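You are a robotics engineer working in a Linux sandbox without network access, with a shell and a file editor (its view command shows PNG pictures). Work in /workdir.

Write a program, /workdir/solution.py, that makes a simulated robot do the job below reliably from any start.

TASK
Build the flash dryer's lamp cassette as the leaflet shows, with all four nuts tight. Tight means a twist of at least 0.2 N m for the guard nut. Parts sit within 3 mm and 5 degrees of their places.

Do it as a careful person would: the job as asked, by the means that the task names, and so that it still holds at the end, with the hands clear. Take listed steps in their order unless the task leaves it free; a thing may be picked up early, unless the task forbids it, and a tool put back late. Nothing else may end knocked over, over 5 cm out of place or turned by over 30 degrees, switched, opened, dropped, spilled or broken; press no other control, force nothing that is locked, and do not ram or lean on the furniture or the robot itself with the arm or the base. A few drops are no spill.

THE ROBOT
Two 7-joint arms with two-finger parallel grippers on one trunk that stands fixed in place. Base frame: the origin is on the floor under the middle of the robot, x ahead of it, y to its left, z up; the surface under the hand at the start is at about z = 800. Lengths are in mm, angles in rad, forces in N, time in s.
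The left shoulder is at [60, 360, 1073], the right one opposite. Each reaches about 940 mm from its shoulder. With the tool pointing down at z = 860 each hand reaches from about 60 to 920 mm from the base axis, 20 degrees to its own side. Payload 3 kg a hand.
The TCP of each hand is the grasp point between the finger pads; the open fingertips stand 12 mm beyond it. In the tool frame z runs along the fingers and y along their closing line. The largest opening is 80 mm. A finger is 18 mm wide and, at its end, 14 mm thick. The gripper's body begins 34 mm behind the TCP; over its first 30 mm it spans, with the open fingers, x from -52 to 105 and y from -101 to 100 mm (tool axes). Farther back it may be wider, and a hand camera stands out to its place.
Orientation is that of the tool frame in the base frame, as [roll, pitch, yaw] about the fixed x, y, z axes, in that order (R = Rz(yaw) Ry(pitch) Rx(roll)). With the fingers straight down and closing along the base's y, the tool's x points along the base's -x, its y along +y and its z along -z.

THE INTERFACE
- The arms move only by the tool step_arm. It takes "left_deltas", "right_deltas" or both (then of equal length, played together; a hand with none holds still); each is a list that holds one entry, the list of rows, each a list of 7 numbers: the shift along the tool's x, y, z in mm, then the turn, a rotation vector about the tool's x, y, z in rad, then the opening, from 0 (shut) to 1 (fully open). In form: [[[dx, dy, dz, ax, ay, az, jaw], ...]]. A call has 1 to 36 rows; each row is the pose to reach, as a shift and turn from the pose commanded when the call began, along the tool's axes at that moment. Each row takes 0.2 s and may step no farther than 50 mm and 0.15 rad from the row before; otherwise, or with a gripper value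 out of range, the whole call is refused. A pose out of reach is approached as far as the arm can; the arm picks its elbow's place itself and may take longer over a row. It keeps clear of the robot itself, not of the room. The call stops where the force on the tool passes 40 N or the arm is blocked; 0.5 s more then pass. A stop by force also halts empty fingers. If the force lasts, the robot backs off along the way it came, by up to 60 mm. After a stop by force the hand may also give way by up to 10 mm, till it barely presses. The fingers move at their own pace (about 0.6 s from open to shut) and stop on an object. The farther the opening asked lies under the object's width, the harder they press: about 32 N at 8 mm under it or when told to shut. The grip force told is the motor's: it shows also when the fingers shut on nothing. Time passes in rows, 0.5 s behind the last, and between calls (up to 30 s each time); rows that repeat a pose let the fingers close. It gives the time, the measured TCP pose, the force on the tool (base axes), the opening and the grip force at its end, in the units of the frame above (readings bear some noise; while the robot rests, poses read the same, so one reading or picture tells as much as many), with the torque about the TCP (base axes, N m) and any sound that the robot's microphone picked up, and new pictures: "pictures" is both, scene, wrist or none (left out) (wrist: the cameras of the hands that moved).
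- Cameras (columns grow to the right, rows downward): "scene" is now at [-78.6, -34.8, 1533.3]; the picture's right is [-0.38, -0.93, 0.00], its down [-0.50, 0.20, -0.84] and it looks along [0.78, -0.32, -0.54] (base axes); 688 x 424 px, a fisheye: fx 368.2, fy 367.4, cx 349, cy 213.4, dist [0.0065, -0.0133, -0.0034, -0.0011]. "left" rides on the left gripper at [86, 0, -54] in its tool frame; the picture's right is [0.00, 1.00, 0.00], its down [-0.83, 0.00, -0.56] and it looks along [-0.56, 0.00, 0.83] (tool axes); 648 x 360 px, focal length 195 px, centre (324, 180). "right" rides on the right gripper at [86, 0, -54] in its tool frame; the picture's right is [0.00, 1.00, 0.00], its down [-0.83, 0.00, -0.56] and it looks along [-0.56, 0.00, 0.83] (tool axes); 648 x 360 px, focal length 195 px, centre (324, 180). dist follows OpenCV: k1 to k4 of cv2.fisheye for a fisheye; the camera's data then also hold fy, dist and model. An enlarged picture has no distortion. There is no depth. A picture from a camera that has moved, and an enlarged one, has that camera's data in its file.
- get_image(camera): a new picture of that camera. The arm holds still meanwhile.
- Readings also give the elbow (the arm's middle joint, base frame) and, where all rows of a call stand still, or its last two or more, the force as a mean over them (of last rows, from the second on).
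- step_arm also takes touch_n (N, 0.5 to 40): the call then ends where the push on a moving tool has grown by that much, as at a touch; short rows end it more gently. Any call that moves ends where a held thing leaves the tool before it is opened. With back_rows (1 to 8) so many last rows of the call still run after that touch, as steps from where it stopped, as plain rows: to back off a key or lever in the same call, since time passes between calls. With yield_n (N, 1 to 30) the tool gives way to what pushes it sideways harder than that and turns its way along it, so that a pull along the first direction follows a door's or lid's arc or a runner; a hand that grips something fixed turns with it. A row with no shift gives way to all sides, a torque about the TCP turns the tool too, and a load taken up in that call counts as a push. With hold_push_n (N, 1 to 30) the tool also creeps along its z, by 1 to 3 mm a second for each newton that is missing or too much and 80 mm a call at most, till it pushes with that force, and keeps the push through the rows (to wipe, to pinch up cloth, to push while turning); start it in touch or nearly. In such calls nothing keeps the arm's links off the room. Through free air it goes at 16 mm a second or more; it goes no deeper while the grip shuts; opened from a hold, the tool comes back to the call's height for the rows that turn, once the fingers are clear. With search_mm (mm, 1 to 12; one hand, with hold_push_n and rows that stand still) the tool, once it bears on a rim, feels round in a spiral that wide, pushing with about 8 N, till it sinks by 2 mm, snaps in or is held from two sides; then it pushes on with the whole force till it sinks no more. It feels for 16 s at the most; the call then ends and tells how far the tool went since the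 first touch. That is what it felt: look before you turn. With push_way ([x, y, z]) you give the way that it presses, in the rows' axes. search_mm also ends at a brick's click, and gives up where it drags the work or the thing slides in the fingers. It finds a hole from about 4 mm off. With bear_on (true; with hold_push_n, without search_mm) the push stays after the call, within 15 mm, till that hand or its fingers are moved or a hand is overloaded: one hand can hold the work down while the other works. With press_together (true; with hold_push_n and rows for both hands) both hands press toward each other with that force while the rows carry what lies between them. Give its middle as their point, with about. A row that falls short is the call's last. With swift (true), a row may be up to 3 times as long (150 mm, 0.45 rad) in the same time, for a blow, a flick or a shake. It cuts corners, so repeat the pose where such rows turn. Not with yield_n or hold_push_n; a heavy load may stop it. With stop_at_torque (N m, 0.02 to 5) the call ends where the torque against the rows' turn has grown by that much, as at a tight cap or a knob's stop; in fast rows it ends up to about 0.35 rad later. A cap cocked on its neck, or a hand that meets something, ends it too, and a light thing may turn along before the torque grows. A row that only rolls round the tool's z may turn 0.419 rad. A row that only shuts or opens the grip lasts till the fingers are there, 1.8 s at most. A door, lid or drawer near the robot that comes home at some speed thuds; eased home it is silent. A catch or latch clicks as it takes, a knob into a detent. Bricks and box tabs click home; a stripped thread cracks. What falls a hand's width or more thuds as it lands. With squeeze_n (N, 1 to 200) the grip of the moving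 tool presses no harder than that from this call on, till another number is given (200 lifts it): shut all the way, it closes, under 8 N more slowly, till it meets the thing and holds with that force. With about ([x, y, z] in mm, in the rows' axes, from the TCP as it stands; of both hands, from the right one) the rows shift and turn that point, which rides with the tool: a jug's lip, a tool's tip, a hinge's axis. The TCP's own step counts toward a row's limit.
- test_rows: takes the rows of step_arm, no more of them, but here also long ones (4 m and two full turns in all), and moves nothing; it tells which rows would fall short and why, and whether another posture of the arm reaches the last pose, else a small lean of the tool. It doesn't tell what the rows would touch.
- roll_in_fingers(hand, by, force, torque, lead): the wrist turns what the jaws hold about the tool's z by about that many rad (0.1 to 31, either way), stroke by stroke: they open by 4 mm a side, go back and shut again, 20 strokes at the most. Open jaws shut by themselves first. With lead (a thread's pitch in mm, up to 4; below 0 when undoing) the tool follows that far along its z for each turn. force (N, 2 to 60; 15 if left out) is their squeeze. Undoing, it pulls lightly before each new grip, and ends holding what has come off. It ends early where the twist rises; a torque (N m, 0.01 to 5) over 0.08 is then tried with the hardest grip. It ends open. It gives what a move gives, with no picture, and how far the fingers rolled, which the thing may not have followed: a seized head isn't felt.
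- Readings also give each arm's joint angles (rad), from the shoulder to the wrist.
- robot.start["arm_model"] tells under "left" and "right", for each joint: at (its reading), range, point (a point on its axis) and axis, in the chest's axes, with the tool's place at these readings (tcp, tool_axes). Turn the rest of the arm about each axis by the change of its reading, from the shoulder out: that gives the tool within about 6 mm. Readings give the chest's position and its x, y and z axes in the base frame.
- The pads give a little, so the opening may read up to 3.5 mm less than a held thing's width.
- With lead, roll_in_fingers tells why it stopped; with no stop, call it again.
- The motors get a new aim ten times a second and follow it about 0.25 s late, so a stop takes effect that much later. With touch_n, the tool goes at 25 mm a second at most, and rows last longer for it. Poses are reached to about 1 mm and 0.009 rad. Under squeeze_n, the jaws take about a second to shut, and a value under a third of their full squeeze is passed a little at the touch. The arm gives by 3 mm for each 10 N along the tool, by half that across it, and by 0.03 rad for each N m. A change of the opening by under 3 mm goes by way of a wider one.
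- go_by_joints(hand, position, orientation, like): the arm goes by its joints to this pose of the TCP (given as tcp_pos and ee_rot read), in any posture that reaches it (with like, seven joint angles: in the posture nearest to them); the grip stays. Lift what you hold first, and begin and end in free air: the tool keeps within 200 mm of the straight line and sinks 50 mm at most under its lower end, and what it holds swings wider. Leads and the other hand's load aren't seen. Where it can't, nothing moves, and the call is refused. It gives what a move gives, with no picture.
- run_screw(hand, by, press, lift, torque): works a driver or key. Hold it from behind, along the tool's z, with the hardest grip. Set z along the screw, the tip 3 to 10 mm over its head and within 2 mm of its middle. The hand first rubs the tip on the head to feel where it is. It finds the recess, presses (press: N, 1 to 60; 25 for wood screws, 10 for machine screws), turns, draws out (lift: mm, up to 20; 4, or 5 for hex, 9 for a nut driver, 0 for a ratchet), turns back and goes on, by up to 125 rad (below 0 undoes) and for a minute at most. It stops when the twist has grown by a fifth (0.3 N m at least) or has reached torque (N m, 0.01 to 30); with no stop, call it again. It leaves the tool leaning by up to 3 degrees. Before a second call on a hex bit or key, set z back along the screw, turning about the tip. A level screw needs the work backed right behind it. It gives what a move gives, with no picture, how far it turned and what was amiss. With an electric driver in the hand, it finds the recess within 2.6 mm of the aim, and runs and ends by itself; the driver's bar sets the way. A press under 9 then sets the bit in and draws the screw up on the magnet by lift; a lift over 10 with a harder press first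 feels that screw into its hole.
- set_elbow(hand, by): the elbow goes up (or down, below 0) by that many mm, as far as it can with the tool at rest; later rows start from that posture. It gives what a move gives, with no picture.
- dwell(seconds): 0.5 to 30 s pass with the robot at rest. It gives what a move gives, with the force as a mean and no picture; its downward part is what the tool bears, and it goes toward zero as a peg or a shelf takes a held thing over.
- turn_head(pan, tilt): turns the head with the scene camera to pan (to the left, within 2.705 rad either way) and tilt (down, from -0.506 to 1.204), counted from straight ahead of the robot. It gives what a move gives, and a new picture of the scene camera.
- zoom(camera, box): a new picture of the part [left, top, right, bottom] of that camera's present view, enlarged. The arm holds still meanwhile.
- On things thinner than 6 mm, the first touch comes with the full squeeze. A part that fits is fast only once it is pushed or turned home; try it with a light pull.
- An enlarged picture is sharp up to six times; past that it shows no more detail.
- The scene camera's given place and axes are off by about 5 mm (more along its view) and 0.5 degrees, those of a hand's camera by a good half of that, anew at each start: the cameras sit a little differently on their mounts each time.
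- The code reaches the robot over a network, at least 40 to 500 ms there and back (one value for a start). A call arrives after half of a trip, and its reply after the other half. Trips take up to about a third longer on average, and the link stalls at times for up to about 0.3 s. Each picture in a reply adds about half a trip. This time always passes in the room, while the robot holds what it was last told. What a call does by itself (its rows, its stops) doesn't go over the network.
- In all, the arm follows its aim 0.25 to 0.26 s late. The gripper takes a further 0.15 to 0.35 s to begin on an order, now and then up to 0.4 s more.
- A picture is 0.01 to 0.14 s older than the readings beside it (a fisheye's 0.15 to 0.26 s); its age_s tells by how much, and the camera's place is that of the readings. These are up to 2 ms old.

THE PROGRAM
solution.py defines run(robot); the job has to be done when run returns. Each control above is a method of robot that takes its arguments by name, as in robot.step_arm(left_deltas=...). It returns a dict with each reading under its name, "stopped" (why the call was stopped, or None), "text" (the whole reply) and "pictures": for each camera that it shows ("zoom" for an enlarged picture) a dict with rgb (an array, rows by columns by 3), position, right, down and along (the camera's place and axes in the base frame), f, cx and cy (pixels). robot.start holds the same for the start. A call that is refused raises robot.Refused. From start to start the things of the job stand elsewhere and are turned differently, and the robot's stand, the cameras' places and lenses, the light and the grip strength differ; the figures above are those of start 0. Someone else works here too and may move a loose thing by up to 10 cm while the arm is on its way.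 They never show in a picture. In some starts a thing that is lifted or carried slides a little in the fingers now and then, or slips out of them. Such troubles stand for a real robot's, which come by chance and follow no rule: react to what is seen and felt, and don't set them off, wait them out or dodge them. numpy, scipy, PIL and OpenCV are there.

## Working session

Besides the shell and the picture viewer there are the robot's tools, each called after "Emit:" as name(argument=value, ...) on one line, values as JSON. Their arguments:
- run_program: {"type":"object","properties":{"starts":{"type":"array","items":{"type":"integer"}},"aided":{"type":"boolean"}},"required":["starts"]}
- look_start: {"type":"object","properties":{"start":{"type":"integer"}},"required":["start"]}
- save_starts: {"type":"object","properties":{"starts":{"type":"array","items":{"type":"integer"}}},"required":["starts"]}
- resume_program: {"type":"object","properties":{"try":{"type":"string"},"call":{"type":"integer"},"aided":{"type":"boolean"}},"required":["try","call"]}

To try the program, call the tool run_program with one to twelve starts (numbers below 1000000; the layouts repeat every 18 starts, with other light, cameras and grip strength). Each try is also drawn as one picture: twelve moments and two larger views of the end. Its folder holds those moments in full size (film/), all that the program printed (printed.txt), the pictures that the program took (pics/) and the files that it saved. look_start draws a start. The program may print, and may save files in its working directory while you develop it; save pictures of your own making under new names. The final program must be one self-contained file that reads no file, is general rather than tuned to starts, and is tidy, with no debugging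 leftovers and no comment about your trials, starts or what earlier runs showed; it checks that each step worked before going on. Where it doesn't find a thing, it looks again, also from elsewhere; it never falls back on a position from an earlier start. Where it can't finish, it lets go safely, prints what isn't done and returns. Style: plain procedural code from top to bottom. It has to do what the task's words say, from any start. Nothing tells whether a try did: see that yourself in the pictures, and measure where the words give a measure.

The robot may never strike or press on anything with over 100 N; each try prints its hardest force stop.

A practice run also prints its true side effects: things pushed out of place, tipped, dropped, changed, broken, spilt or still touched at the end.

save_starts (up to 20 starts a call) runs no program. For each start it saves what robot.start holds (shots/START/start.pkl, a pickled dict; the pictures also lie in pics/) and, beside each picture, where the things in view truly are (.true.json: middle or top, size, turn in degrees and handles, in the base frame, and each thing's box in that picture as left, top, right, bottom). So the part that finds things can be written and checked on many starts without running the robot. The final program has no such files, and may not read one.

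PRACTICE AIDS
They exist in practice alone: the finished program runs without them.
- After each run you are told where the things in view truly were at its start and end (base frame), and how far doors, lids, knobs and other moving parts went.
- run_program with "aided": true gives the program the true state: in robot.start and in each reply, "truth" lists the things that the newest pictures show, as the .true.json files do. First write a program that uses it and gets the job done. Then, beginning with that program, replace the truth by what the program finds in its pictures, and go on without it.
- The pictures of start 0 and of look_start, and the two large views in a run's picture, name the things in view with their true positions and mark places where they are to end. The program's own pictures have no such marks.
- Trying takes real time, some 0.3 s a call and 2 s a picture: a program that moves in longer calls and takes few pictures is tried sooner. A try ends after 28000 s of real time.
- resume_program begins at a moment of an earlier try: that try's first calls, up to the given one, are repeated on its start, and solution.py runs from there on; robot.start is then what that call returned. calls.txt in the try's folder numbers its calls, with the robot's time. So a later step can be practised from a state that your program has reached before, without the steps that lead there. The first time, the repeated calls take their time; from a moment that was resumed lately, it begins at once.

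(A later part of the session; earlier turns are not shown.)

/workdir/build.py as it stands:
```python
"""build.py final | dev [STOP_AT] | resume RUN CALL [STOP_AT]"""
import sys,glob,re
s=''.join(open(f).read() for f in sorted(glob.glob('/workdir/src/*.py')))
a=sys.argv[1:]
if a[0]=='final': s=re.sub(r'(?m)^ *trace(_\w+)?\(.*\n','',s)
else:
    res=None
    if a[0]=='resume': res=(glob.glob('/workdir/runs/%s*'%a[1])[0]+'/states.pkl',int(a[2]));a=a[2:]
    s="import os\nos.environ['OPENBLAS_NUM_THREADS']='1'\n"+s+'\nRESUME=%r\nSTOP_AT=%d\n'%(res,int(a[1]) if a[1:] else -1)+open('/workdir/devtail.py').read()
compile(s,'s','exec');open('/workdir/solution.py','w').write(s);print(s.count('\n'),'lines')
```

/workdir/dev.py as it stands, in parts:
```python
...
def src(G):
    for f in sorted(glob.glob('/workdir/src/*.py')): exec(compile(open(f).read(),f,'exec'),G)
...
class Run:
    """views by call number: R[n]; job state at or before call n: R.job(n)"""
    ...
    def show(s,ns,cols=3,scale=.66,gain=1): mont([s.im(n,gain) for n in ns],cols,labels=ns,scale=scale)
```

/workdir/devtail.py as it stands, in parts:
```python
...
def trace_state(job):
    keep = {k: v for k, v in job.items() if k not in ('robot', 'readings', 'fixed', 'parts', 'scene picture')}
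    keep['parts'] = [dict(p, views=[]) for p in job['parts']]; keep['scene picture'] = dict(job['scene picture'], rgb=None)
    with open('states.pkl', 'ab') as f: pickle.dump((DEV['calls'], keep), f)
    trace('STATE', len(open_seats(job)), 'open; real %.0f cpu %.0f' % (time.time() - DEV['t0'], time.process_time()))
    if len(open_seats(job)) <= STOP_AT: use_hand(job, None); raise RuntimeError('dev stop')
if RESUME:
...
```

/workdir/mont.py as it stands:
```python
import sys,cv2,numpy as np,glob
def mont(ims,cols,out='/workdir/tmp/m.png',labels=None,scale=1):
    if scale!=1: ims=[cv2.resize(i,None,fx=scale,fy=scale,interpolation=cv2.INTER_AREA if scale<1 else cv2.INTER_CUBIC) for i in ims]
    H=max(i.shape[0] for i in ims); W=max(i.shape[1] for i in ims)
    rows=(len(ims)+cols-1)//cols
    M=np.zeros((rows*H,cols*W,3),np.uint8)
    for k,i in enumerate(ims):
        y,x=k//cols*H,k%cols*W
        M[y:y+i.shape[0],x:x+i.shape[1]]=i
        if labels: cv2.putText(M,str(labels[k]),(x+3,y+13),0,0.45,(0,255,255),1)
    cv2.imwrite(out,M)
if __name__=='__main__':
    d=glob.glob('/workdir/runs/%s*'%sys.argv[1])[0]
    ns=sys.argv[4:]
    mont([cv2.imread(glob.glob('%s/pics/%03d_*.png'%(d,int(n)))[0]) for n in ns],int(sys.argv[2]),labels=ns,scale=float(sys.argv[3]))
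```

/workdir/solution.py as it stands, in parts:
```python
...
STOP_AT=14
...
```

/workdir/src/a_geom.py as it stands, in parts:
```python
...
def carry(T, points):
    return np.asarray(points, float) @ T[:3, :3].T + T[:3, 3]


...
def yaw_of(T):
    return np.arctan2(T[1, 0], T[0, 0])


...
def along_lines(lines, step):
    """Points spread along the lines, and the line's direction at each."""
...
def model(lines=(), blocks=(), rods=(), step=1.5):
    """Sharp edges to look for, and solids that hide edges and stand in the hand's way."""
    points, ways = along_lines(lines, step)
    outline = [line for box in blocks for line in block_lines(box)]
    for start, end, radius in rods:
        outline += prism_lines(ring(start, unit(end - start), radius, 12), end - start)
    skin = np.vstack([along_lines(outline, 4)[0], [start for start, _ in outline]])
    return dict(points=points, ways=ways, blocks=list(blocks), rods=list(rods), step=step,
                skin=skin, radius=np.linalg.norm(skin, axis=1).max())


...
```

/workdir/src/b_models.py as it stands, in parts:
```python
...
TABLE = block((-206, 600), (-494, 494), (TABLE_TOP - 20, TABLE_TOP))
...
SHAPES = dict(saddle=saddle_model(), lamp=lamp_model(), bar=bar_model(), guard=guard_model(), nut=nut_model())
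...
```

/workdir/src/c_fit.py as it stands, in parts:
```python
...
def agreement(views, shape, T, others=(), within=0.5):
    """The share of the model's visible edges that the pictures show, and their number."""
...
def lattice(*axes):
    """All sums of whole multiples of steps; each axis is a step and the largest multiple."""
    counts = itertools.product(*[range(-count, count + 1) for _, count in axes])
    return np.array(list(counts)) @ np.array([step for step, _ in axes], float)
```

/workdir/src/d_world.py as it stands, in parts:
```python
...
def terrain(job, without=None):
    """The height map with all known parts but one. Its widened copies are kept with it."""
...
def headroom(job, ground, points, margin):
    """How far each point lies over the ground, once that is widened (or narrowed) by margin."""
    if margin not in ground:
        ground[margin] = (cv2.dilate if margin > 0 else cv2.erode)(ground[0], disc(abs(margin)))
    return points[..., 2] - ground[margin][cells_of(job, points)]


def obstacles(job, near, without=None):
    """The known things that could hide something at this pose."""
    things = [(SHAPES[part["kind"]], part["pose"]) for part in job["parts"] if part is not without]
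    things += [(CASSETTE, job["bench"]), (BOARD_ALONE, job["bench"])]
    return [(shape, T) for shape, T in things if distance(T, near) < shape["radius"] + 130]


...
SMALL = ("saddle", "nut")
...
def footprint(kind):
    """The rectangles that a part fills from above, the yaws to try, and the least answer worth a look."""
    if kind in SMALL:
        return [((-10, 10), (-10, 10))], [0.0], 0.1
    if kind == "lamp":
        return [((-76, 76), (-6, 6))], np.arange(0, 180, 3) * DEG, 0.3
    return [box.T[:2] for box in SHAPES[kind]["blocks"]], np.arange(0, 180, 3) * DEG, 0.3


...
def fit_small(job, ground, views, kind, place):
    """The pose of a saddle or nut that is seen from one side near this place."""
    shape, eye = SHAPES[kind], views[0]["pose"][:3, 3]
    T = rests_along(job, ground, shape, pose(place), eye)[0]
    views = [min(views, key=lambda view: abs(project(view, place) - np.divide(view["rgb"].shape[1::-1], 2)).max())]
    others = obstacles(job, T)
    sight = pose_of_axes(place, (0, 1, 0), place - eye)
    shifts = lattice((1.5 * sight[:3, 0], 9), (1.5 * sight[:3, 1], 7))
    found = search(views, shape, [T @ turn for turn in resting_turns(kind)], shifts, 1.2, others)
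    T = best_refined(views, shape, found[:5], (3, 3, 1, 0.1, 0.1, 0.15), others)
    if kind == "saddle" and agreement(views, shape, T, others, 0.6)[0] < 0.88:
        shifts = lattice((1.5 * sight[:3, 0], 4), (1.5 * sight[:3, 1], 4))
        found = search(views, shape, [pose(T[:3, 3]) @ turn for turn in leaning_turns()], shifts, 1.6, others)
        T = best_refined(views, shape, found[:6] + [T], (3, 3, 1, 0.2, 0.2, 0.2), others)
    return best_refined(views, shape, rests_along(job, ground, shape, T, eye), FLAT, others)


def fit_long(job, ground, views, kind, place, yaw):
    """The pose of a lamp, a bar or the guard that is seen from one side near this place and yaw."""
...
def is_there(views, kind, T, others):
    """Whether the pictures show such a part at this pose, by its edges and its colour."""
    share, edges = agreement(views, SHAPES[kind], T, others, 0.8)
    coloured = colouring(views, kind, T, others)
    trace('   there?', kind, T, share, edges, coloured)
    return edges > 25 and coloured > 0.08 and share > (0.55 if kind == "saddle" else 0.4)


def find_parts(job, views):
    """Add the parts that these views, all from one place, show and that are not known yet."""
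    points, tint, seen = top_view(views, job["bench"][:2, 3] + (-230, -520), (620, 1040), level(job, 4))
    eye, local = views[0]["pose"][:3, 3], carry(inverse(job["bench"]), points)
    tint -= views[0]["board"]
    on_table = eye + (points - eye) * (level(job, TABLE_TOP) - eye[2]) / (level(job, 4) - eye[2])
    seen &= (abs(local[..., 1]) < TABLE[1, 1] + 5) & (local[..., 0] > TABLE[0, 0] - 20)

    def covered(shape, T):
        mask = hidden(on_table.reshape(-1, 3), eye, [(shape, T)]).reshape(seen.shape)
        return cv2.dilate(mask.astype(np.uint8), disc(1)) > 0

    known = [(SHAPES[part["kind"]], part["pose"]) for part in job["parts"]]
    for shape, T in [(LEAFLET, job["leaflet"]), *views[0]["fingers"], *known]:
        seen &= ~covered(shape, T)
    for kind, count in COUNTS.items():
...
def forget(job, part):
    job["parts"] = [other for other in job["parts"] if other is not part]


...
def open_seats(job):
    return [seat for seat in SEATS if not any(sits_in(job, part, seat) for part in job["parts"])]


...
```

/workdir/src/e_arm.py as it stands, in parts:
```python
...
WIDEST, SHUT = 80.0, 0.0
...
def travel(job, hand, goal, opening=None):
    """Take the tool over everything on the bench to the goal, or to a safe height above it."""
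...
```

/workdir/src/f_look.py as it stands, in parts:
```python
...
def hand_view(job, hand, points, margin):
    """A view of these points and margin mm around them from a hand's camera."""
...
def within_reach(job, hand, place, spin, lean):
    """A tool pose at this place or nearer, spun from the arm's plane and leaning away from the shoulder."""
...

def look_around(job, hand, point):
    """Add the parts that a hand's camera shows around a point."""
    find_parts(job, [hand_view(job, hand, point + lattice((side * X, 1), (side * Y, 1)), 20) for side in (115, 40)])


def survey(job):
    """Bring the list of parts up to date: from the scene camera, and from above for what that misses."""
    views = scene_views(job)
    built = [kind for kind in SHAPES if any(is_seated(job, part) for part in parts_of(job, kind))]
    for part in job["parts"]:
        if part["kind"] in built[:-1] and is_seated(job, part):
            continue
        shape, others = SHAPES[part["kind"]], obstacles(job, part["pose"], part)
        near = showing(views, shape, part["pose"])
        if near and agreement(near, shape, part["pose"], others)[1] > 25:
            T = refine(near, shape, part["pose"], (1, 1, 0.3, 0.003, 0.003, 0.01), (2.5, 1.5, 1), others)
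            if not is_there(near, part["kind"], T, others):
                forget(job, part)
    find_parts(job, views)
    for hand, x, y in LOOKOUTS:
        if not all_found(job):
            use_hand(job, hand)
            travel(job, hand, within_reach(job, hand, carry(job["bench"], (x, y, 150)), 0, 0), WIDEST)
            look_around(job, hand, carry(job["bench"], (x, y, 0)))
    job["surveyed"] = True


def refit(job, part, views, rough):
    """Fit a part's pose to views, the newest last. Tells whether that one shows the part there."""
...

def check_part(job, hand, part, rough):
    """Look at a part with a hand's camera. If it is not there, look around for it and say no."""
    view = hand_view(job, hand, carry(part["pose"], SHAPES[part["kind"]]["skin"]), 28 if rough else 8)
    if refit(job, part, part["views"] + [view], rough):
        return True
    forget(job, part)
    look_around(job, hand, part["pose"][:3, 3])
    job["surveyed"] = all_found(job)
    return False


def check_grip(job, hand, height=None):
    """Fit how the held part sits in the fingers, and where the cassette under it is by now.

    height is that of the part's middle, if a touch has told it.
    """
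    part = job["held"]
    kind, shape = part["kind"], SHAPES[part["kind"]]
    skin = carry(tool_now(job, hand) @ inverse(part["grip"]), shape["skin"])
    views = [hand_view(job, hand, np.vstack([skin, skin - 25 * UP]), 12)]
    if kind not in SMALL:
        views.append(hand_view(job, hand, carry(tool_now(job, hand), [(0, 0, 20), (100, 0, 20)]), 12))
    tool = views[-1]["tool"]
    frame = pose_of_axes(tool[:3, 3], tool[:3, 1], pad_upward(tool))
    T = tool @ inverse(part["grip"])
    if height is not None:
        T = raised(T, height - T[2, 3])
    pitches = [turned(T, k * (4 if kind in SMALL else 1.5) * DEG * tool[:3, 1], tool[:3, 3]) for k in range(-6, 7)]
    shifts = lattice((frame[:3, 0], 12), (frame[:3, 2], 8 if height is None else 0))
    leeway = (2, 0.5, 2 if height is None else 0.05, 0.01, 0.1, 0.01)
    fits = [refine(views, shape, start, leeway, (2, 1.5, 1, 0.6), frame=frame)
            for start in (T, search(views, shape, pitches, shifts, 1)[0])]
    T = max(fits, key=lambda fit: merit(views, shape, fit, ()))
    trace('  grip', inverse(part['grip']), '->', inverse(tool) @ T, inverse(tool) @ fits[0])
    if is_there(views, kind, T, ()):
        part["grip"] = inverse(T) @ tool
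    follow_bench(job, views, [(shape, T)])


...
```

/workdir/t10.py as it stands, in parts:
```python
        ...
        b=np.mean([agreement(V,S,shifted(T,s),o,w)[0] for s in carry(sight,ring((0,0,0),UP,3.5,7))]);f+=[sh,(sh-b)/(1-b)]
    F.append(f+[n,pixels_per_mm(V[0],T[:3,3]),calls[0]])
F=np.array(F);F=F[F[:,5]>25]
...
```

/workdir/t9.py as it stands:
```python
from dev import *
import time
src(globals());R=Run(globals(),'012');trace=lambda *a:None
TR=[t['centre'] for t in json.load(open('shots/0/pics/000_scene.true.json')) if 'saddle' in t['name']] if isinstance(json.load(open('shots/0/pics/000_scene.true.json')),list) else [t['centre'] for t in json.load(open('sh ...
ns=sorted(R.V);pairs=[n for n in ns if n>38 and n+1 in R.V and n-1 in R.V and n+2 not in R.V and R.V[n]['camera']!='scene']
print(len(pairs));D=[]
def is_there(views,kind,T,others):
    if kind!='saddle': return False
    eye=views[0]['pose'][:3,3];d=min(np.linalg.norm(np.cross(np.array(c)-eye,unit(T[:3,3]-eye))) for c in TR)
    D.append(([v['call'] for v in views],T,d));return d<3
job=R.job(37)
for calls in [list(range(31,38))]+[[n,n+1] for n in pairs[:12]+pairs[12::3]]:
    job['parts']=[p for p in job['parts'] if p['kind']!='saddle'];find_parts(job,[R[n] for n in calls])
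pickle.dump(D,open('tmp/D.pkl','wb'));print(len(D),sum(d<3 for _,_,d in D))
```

View /workdir/tmp/m.png

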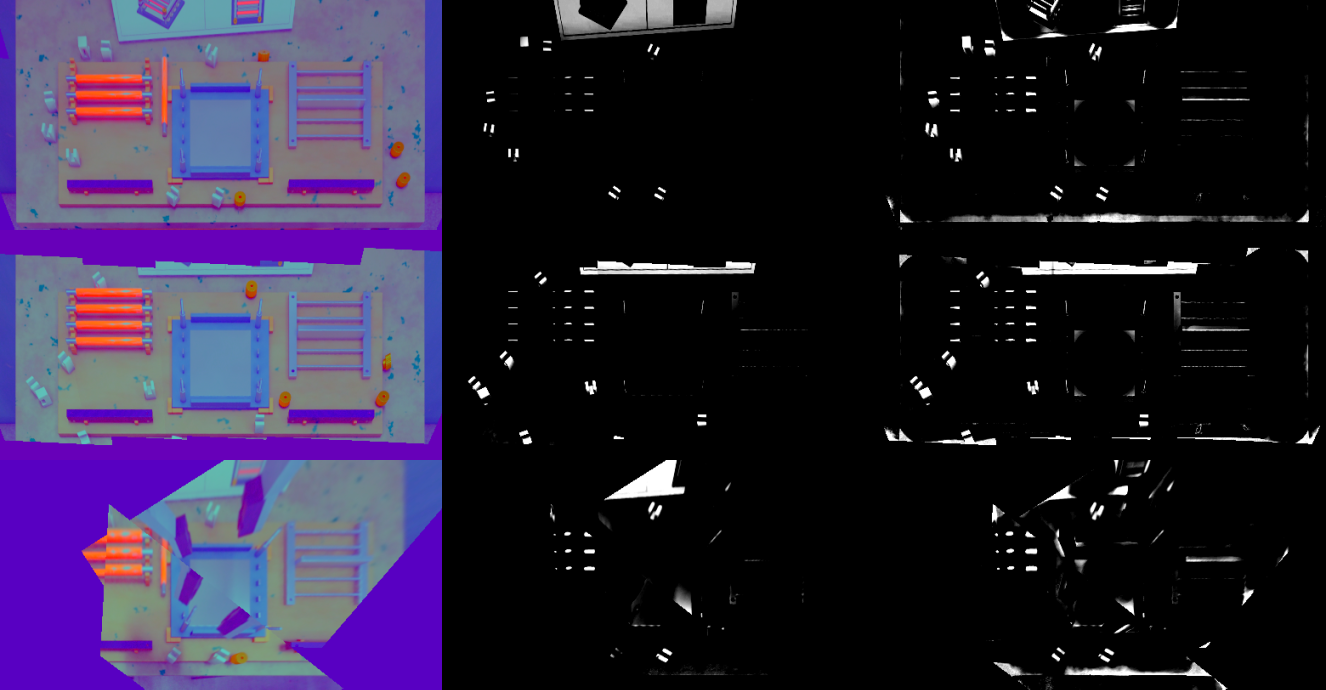

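```bash
cd /workdir && cat > ed.py <<'E'
def edit(f,*pairs):
    import glob
    p=glob.glob('/workdir/src/%s_*.py'%f)[0] if len(f)==1 else f;s=open(p).read()
    for a,b in zip(pairs[::2],pairs[1::2]):
        if isinstance(a,tuple):
            i=s.index(a[0]);j=s.index(a[1],i+1) if a[1] else len(s);s=s[:i]+b+s[j:]
        else:
            assert s.count(a)==1,(s.count(a),a);s=s.replace(a,b)
    open(p,'w').write(s)
E
python3 - <<'E'
from ed import *
edit('a',"along_lines(outline, 4)","along_lines(outline, 2)")
edit('d','''    if kind == "saddle" and agreement(views, shape, T, others, 0.6)[0] < 0.88:
''','''    uneven = np.ptp(headroom(job, ground, T[:3, 3] + lattice((3 * X, 9), (3 * Y, 9)), 0)) > 3
    if kind == "saddle" and uneven and agreement(views, shape, T, others, 0.6)[0] < 0.85:
''','''    return edges > 25 and coloured > 0.08 and share > (0.55 if kind == "saddle" else 0.4)
''','''    if kind == "saddle":
        return (share - 0.45) * edges > 18
    return edges > 25 and share > 0.4 and coloured > 0.1
''','''    tint -= views[0]["board"]
''','''    tint -= views[0]["board"]
    shade = cv2.medianBlur(np.clip(-100 * tint[..., 0] * seen, 0, 50).astype(np.uint8), 31) / 100
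    tint[..., 0] += 0.6 * shade
''','''[0.0], 0.1''','''[0.0], 0.07''','''    seen &= (abs(local[..., 1]) < TABLE[1, 1] + 5) & (local[..., 0] > TABLE[0, 0] - 20)
''','''    seen &= (abs(local[..., 1]) < TABLE[1, 1]) & (local[..., 0] > TABLE[0, 0] - 10)
''')
edit('f',('def look_around','def survey'),'',
'''            travel(job, hand, within_reach(job, hand, carry(job["bench"], (x, y, 150)), 0, 0), WIDEST)
            look_around(job, hand, carry(job["bench"], (x, y, 0)))
''','''            travel(job, hand, within_reach(job, hand, carry(job["bench"], (x, y, 180)), 0, 0), WIDEST)
            middles = carry(job["bench"], list(itertools.product((x - 65, x + 65), (y - 60, y + 60), [0])))
            find_parts(job, [hand_view(job, hand, middle, 90) for middle in middles])
''',('def check_part','def check_grip'),'''def check_part(job, hand, part, rough):
    """Look at a part with a hand's camera. If it is not there, it is struck off the list."""
    kind, T = part["kind"], part["pose"]
    views = [hand_view(job, hand, carry(T, SHAPES[kind]["skin"]), 28 if rough else 14)]
    if refit(job, part, part["views"] + views, rough):
        return True
    forget(job, part)
    if kind in SMALL:
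        T = fit_small(job, terrain(job), views, kind, T[:3, 3])
    else:
        T = fit_long(job, terrain(job), views, kind, T[:3, 3], yaw_of(T))
    if is_there(views, kind, T, obstacles(job, T)):
        part["pose"] = T
        job["parts"].append(part)
        return True
    job["surveyed"] = False
    return False


''')
edit('devtail.py','''    if len(open_seats(job)) <= STOP_AT''','''    score = (len(open_seats(job)), sum(bool(p.get('tight')) for p in job['parts'])); DEV['idle'] = DEV.get('idle', 0) + 1 if score == DEV.get('score') else 0; DEV['score'] = score
    if DEV['idle'] > 6 or os.path.exists('/workdir/STOP'): raise RuntimeError('dev: no progress')
    if len(open_seats(job)) <= STOP_AT''')
s=open('t9.py').read().replace("pairs[:12]+pairs[12::3]","pairs[:70:7]");open('t9.py','w').write(s)
s=open('t10.py').read().replace("F.append(f+[n,","f[2]=(f[1]-.45)*n;F.append(f+[n,");open('t10.py','w').write(s)
E
time python3 t9.py; python3 t10.py; python3 build.py dev 15
```

```text
76
136 21
[[  2.69   0.7    8.44   0.7    0.62  34.     0.89 128.  ]
 [  0.87   0.7   27.2    0.7    0.62 109.     1.14 409.  ]
 [  0.13   0.65  30.37   0.65   0.55 151.     0.81 245.  ]
 [  0.52   0.74  36.39   0.61   0.5  125.     1.73  31.  ]
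 [  0.71   0.83  39.09   0.78   0.73 104.     2.11  72.  ]
 [  0.82   0.71  39.81   0.71   0.67 151.     1.23  40.  ]
 [  0.73   0.8   40.01   0.8    0.76 115.     1.19 367.  ]
 [  0.53   0.71  40.21   0.71   0.66 152.     1.22 128.  ]
 [  0.17   0.81  42.14   0.81   0.78 116.     1.17 409.  ]
 [  0.35   0.81  42.9    0.7    0.66 118.     2.03  72.  ]
 [  0.7    0.74  43.13   0.72   0.67 150.     1.23 200.  ]
 [  0.57   0.81  43.76   0.74   0.67 123.     1.74  31.  ]
 [  0.89   0.86  45.04   0.79   0.76 111.     1.88  31.  ]
 [  0.29   0.88  47.66   0.78   0.71 111.     2.6  200.  ]]
[  0.57   0.81  43.13   0.74   0.67 123.     1.88  72.  ]
[[ 52.11   0.66  25.24   0.63   0.51 121.     1.31  40.  ]
 [  4.4    0.73  23.15   0.73   0.67  84.     1.15 409.  ]
 [166.03   0.69  17.24   0.62   0.55  71.     1.84 245.  ]
 [101.84   0.59  13.1    0.52   0.42  92.     1.82 323.  ]
 [  5.24   0.68  11.07   0.68   0.57  49.     0.86 128.  ]
 [ 96.29   0.59  10.72   0.51   0.36  74.     2.72 409.  ]
 [ 99.3    0.62   9.5    0.62   0.57  57.     1.81 323.  ]
 [ 66.96   0.59   9.3    0.4    0.22  66.     4.02  72.  ]
 [ 81.17   0.52   8.92   0.33   0.07 121.     3.74  72.  ]
 [  9.8    0.79   8.88   0.79   0.72  26.     0.85 200.  ]
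 [ 95.76   0.59   8.73   0.46   0.3   61.     2.71 409.  ]
 [ 99.36   0.55   8.33   0.45   0.38  86.     2.65 409.  ]]
1737 lines
real	1m13.972s
user	1m18.708s
sys	0m0.423s
```

Emit:
run_program(starts=[0,13], aided=true)

```text
start 0: the program ran to its end; ended at 212 s after 110 calls; force stops 0; side effects: none; picture: runs/013_start0/film.png
truly, at the start (base frame, mm): lamp saddle middle [613.0, 317.0, 824.0], turned 0.0 degrees; lamp saddle middle [877.0, 242.0, 812.0], turned -93.0 degrees; lamp saddle middle [519.0, -24.0, 824.0], turned -120.0 degrees; lamp saddle middle [851.0, -9.0, 824.0], turned 154.0 degrees; lamp saddle middle [522.0, 82.0, 824.0], turned 53.0 degrees; lamp saddle middle [684.0, 380.0, 812.0], turned -10.0 degrees; lamp saddle middle [887.0, 296.0, 812.0], turned -88.0 degrees; lamp saddle middle [758.0, 376.0, 812.0], turned 96.0 degrees; quartz lamp middle [716.0, 230.0, 829.0], turned -90.0 degrees; quartz lamp middle [754.0, 230.0, 829.0], turned -90.0 degrees; quartz lamp middle [792.0, 230.0, 829.0], turned -90.0 degrees; quartz lamp middle [774.0, 103.0, 818.0], turned 180.0 degrees; keeper bar middle [547.0, 230.0, 825.0], turned -90.0 degrees; keeper bar middle [547.0, -290.0, 825.0], turned -90.0 degrees; lamp guard middle [745.0, -290.0, 822.0], turned -90.0 degrees; guard nut middle [866.0, -134.0, 811.0], turned -68.0 degrees
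truly, at the end (base frame, mm): lamp saddle middle [693.0, 58.0, 832.0], turned 90.0 degrees; lamp saddle middle [617.0, 58.0, 832.0], turned 90.0 degrees; lamp saddle middle [519.0, -24.0, 824.0], turned -120.0 degrees; lamp saddle middle [851.0, -9.0, 824.0], turned 154.0 degrees; lamp saddle middle [731.0, 58.0, 832.0], turned 90.0 degrees; lamp saddle middle [656.0, 58.0, 832.0], turned 90.0 degrees; lamp saddle middle [887.0, 296.0, 812.0], turned -88.0 degrees; lamp saddle middle [758.0, 376.0, 812.0], turned 96.0 degrees; quartz lamp middle [716.0, 230.0, 829.0], turned -90.0 degrees; quartz lamp middle [754.0, 230.0, 829.0], turned -90.0 degrees; quartz lamp middle [792.0, 230.0, 829.0], turned -90.0 degrees; quartz lamp middle [774.0, 103.0, 818.0], turned 180.0 degrees; keeper bar middle [547.0, 230.0, 825.0], turned -90.0 degrees; keeper bar middle [547.0, -290.0, 825.0], turned -90.0 degrees; lamp guard middle [745.0, -290.0, 822.0], turned -90.0 degrees; guard nut middle [866.0, -134.0, 811.0], turned -68.0 degrees
stopped: dev stop

start 13: the program ran to its end; ended at 246 s after 108 calls; force stops 0; side effects: none; picture: runs/013_start13/film.png
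truly, at the start (base frame, mm): lamp saddle middle [606.0, 137.0, 824.0], turned 9.0 degrees; lamp saddle middle [601.0, 392.0, 812.0], turned 26.0 degrees; lamp saddle middle [625.0, 414.0, 812.0], turned -49.0 degrees; lamp saddle middle [872.0, 258.0, 812.0], turned 131.0 degrees; lamp saddle middle [498.0, 293.0, 817.0], turned -71.0 degrees; lamp saddle middle [671.0, 333.0, 824.0], turned 135.0 degrees; lamp saddle middle [527.0, -121.0, 824.0], turned -91.0 degrees; lamp saddle middle [489.0, 75.0, 810.0], turned -155.0 degrees; quartz lamp middle [716.0, 230.0, 829.0], turned -90.0 degrees; quartz lamp middle [754.0, 230.0, 829.0], turned -90.0 degrees; quartz lamp middle [792.0, 230.0, 829.0], turned -90.0 degrees; quartz lamp middle [830.0, 230.0, 829.0], turned -90.0 degrees; keeper bar middle [547.0, 230.0, 825.0], turned -90.0 degrees; keeper bar middle [547.0, -290.0, 825.0], turned -90.0 degrees; lamp guard middle [745.0, -290.0, 822.0], turned -90.0 degrees; guard nut middle [686.0, -430.0, 812.0], turned 131.0 degrees
truly, at the end (base frame, mm): lamp saddle middle [731.0, 58.0, 832.0], turned 90.0 degrees; lamp saddle middle [601.0, 392.0, 812.0], turned 26.0 degrees; lamp saddle middle [694.0, 58.0, 832.0], turned -90.0 degrees; lamp saddle middle [872.0, 258.0, 812.0], turned 131.0 degrees; lamp saddle middle [498.0, 293.0, 817.0], turned -71.0 degrees; lamp saddle middle [656.0, 58.0, 832.0], turned -90.0 degrees; lamp saddle middle [618.0, 58.0, 832.0], turned 90.0 degrees; lamp saddle middle [489.0, 75.0, 810.0], turned -155.0 degrees; quartz lamp middle [716.0, 230.0, 829.0], turned -90.0 degrees; quartz lamp middle [754.0, 230.0, 829.0], turned -90.0 degrees; quartz lamp middle [792.0, 230.0, 829.0], turned -90.0 degrees; quartz lamp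 middle [830.0, 230.0, 829.0], turned -90.0 degrees; keeper bar middle [547.0, 230.0, 825.0], turned -90.0 degrees; keeper bar middle [547.0, -290.0, 825.0], turned -90.0 degrees; lamp guard middle [745.0, -290.0, 822.0], turned -90.0 degrees; guard nut middle [848.0, -103.0, 820.0], turned -158.0 degrees
stopped: dev stop
```

```bash
cd /workdir; cat runs/013_start0/log.txt | grep -v travel | sed -n '/PLAN/,$p' | cut -c1-170 | head -64
```

```text
37 74 PLAN left saddle <521.9 81.4 823.3 y53.0 t1.2> <521.7 81.4 830.3 y143.0 t178.8> 34.00 True 0.52
39 93   refit saddle <521.9 81.4 823.3 y53.0 t1.2> -> <522.7 81.6 822.1 y53.1 t0.6>
39 93    there? saddle <522.7 81.6 822.1 y53.1 t0.6> 0.96 104 0.08
41 95   refit saddle <522.7 81.6 822.1 y53.1 t0.6> -> <522.5 82.0 822.7 y53.1 t0.2>
41 95    there? saddle <522.5 82.0 822.7 y53.1 t0.2> 0.98 106 0.01
41 95  replan (<522.5 82.0 829.7 y143.1 t179.8> <0.0 0.0 7.0 y90.0 t180.0> 34.00 True 0.02)
43 99   at part (0.90 -0.14 0.36) (0.30 -0.20 -0.20)
45 101   holding 19.70 31.60 (-0.20 -0.30 0.20)
45 101  put True <731.4 58.7 832.2 y90.3 t0.3> 0.02
47 105   grip <0.8 0.0 7.4 y90.0 t180.0> -> <0.7 -0.1 6.9 y89.8 t178.8> <0.7 -0.1 6.9 y89.8 t178.8>
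47 105    there? saddle <732.2 59.8 862.8 y90.7 t1.0> 0.99 92 0.01
47 105   bench (0.16 -0.20 0.00) 5.46 (0.90 128)
49 107   grip <0.7 -0.1 6.9 y89.8 t178.8> -> <0.4 -0.1 7.2 y89.8 t178.7> <0.7 -0.1 6.8 y89.8 t179.1>
49 107    there? saddle <732.2 58.8 844.4 y90.3 t0.2> 0.99 93 0.00
49 107   bench (-0.17 0.17 0.00) 5.44 (0.91 106)
51 110     ! step_arm touch 3 
51 110   short (-0.39 -0.25 7.17) (-0.20 0.00 1.10)
52 114     ! step_arm the left tool went since the first touch: [2.0, -0.3, -8.5] stopped in row 2 (left hand): it sank and bears again, or is held from two sides; the co
52 114   short (1.38 -0.16 -1.03) (0.60 -0.70 1.40)
53 114   short (1.25 -0.17 -0.93) (2.60 0.00 -0.20)
53 114   short (1.25 -0.17 -0.93) (2.60 0.00 -0.20)
56 117   refit saddle <731.4 58.7 832.2 y90.3 t0.3> -> <731.6 58.5 831.2 y90.5 t1.6>
56 117    there? saddle <731.6 58.5 831.2 y90.5 t1.6> 0.96 91 0.02
56 117 STATE 18 open; real 95 cpu 14
56 117 PLAN left saddle <610.8 316.0 823.9 y-0.0 t1.8> <610.6 315.9 830.9 y90.0 t178.2> 34.00 True 0.03
58 122   refit saddle <610.8 316.0 823.9 y-0.0 t1.8> -> <612.9 316.9 822.1 y0.3 t0.9>
58 122    there? saddle <612.9 316.9 822.1 y0.3 t0.9> 0.93 104 0.24
60 125   refit saddle <612.9 316.9 822.1 y0.3 t0.9> -> <613.1 317.3 823.1 y0.1 t0.3>
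60 125    there? saddle <613.1 317.3 823.1 y0.1 t0.3> 0.94 99 0.01
60 125  replan (<613.1 317.3 830.1 y90.1 t179.7> <0.0 0.0 7.0 y90.0 t180.0> 34.00 True 0.03)
62 129   at part (0.23 -0.10 0.47) (-0.60 -0.60 -0.80)
64 132   holding 19.80 31.90 (-0.60 0.10 -0.50)
64 132  put True <693.4 58.5 832.0 y90.3 t0.3> 0.02
66 136   grip <0.0 0.0 7.0 y90.0 t180.0> -> <-0.9 -0.1 6.9 y89.8 t178.6> <-0.9 -0.1 6.9 y89.8 t178.6>
66 136    there? saddle <693.2 59.1 864.3 y90.1 t0.9> 0.99 93 0.02
66 136   bench (0.12 0.09 0.00) 5.34 (0.82 124)
68 138   grip <-0.9 -0.1 6.9 y89.8 t178.6> -> <-0.9 -0.1 7.0 y89.7 t178.6> <-0.9 -0.1 7.0 y89.7 t178.6>
68 138    there? saddle <693.3 58.0 845.7 y90.7 t0.1> 0.99 93 0.00
68 138   bench (-0.18 0.18 -0.00) 5.26 (0.79 103)
70 141     ! step_arm touch 3 
70 141   short (-0.66 -0.47 7.54) (-0.30 -0.70 1.20)
71 144     ! step_arm the left tool went since the first touch: [1.3, -0.3, -8.4] stopped in row 2 (left hand): it sank and bears again, or is held from two sides; the co
71 144   short (0.81 -0.58 -0.87) (-0.50 -0.90 0.90)
72 145   short (0.61 -0.50 -0.87) (2.60 -0.30 0.60)
72 145   short (0.61 -0.50 -0.87) (2.60 -0.30 0.60)
75 148   refit saddle <693.4 58.8 832.0 y90.3 t0.3> -> <693.2 57.9 831.4 y90.3 t1.4>
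75 148    there? saddle <693.2 57.9 831.4 y90.3 t1.4> 0.94 94 0.02
75 148 STATE 17 open; real 125 cpu 15
75 148 PLAN left saddle <681.2 378.9 812.5 y170.7 t2.0> <680.9 378.9 819.5 y80.7 t178.0> 34.00 True 0.03
77 153   refit saddle <681.2 378.9 812.5 y170.7 t2.0> -> <683.9 380.0 810.2 y170.7 t0.6>
77 153    there? saddle <683.9 380.0 810.2 y170.7 t0.6> 0.93 116 0.21
79 156   refit saddle <683.9 380.0 810.2 y170.7 t0.6> -> <684.0 380.3 811.4 y170.6 t0.7>
79 156    there? saddle <684.0 380.3 811.4 y170.6 t0.7> 0.90 115 0.01
79 156  replan (<684.0 380.4 818.4 y80.6 t179.3> <0.0 0.0 7.0 y90.0 t180.0> 34.00 True 0.04)
81 160   at part (0.08 0.07 -0.32) (-0.30 -0.40 -0.10)
83 162   holding 19.70 32.30 (0.60 0.00 0.70)
83 162  put True <655.4 58.6 831.9 y90.3 t0.3> 0.03
85 167   grip <-0.1 0.0 6.5 y90.0 t180.0> -> <-0.7 -0.0 7.1 y89.9 t177.6> <-0.4 -0.1 6.9 y89.9 t177.7>
85 167    there? saddle <655.1 60.4 862.7 y90.4 t2.2> 0.97 91 0.00
85 167   bench (0.08 0.11 0.00) 5.41 (0.76 122)
87 169   grip <-0.7 -0.0 7.1 y89.9 t177.6> -> <-0.8 -0.1 7.2 y89.8 t177.3> <-0.3 -0.1 6.9 y89.8 t177.2>
87 169    there? saddle <656.6 58.2 845.0 y90.5 t0.2> 0.98 86 0.01
87 169   bench (-0.30 0.00 -0.00) 5.54 (0.76 100)
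89 172   short (0.73 -0.75 0.19) (3.40 0.40 0.80)
```

```bash
cd /workdir && ls && wc -l src/*.py && cat build.py devtail.py
```

```text
build.py
dev.py
devtail.py
ed.py
mont.py
pics
runs
shots
solution.py
src
start0
t1.py
t10.py
t11.py
t2.py
t3.py
t4.py
t5.py
t6.py
t7.py
t8.py
t9.py
t_dims.py
tmp
x1.py
x2.py
xhead.py
  194 src/a_geom.py
  106 src/b_models.py
  200 src/c_fit.py
  326 src/d_world.py
  169 src/e_arm.py
  239 src/f_look.py
  155 src/g_plan.py
  302 src/h_work.py
 1691 total
"""build.py final | dev [STOP_AT] | resume RUN CALL [STOP_AT]"""
import sys,glob,re
s=''.join(open(f).read() for f in sorted(glob.glob('/workdir/src/*.py')))
a=sys.argv[1:]
if a[0]=='final': s=re.sub(r'(?m)^ *trace(_\w+)?\(.*\n','',s)
else:
    res=None
    if a[0]=='resume': res=(glob.glob('/workdir/runs/%s*'%a[1])[0]+'/states.pkl',int(a[2]));a=a[2:]
    s="import os\nos.environ['OPENBLAS_NUM_THREADS']='1'\n"+s+'\nRESUME=%r\nSTOP_AT=%d\n'%(res,int(a[1]) if a[1:] else -1)+open('/workdir/devtail.py').read()
compile(s,'s','exec');open('/workdir/solution.py','w').write(s);print(s.count('\n'),'lines')


import pickle, time, os, sys
cv2.setNumThreads(1)
LOG = open('log.txt', 'w'); DEV = dict(calls=0, t=0.0, t0=time.time(), views=0)
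def fmt(a):
    if isinstance(a, np.ndarray) and a.shape == (4, 4):
        return '<%.1f %.1f %.1f y%.1f t%.1f>' % (*a[:3, 3], np.degrees(np.arctan2(a[1, 0], a[0, 0])), np.degrees(np.arccos(np.clip(a[2, 2], -1, 1))))
    if isinstance(a, np.ndarray) and a.shape == (): a = float(a)
    if isinstance(a, (float, np.floating)): return '%.2f' % a if abs(a) < 100 else '%.0f' % a
    if isinstance(a, (tuple, list, np.ndarray)): return '(' + ' '.join(fmt(x) for x in a) + ')'
    return str(a)
def trace(*a): print('%d %.0f' % (DEV['calls'], DEV['t']), *[fmt(x) for x in a], file=LOG, flush=True)
USUAL = ('tcp_pos', 'ee_rot', 'contact_force', 'wrist_torque', 'finger_gap', 'gripper_force', 'joint angles', 'elbow', 'mean force', 'chest', 'head pan', 'joints allow', 'picture')
def trace_call(job, control, arguments, reply):
    DEV['calls'] += 1; DEV['t'] = reply.get('t', DEV['t'])
    if reply.get('truth'): DEV['truth'] = reply['truth']
    odd = [l[:150] for l in reply['text'].split('\n') if l and not l.startswith('t:') and not any(u in l[:45] for u in USUAL)]
    odd = ['touch' + l[14:17] if 'changed by as much as was asked' in l else l for l in odd]
    if odd and control != 'zoom': trace('    !', control, *odd)
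def trace_view(job, camera, view):
    v = {k: x for k, x in corrected(view, job['corrections'][camera]).items() if k not in ('rgb', 'slopes', 'fingers')}
    v.update(camera=camera, call=DEV['calls'], gap=job['readings'].get(camera + '_finger_gap'), sum=int(view['rgb'].sum()), truth=DEV.pop('truth', None))
    with open('views.pkl', 'ab') as f: pickle.dump(v, f)
def trace_state(job):
    keep = {k: v for k, v in job.items() if k not in ('robot', 'readings', 'fixed', 'parts', 'scene picture')}
    keep['parts'] = [dict(p, views=[]) for p in job['parts']]; keep['scene picture'] = dict(job['scene picture'], rgb=None)
    with open('states.pkl', 'ab') as f: pickle.dump((DEV['calls'], keep), f)
    trace('STATE', len(open_seats(job)), 'open; real %.0f cpu %.0f' % (time.time() - DEV['t0'], time.process_time()))
    score = (len(open_seats(job)), sum(bool(p.get('tight')) for p in job['parts'])); DEV['idle'] = DEV.get('idle', 0) + 1 if score == DEV.get('score') else 0; DEV['score'] = score
    if DEV['idle'] > 6 or os.path.exists('/workdir/STOP'): raise RuntimeError('dev: no progress')
    if len(open_seats(job)) <= STOP_AT: use_hand(job, None); raise RuntimeError('dev stop')
if RESUME:
    def prepare(job):
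        with open(RESUME[0], 'rb') as f:
            while True:
                n, keep = pickle.load(f)
                if n == RESUME[1]: break
        job.update(keep); job['fixed'] = fixed_heights(job); DEV['calls'] = n
        job['robot'].start['pictures'] = pickle.load(open('/workdir/shots/0/start.pkl', 'rb'))['pictures']
        call(job, 'dwell', seconds=0.5)
```

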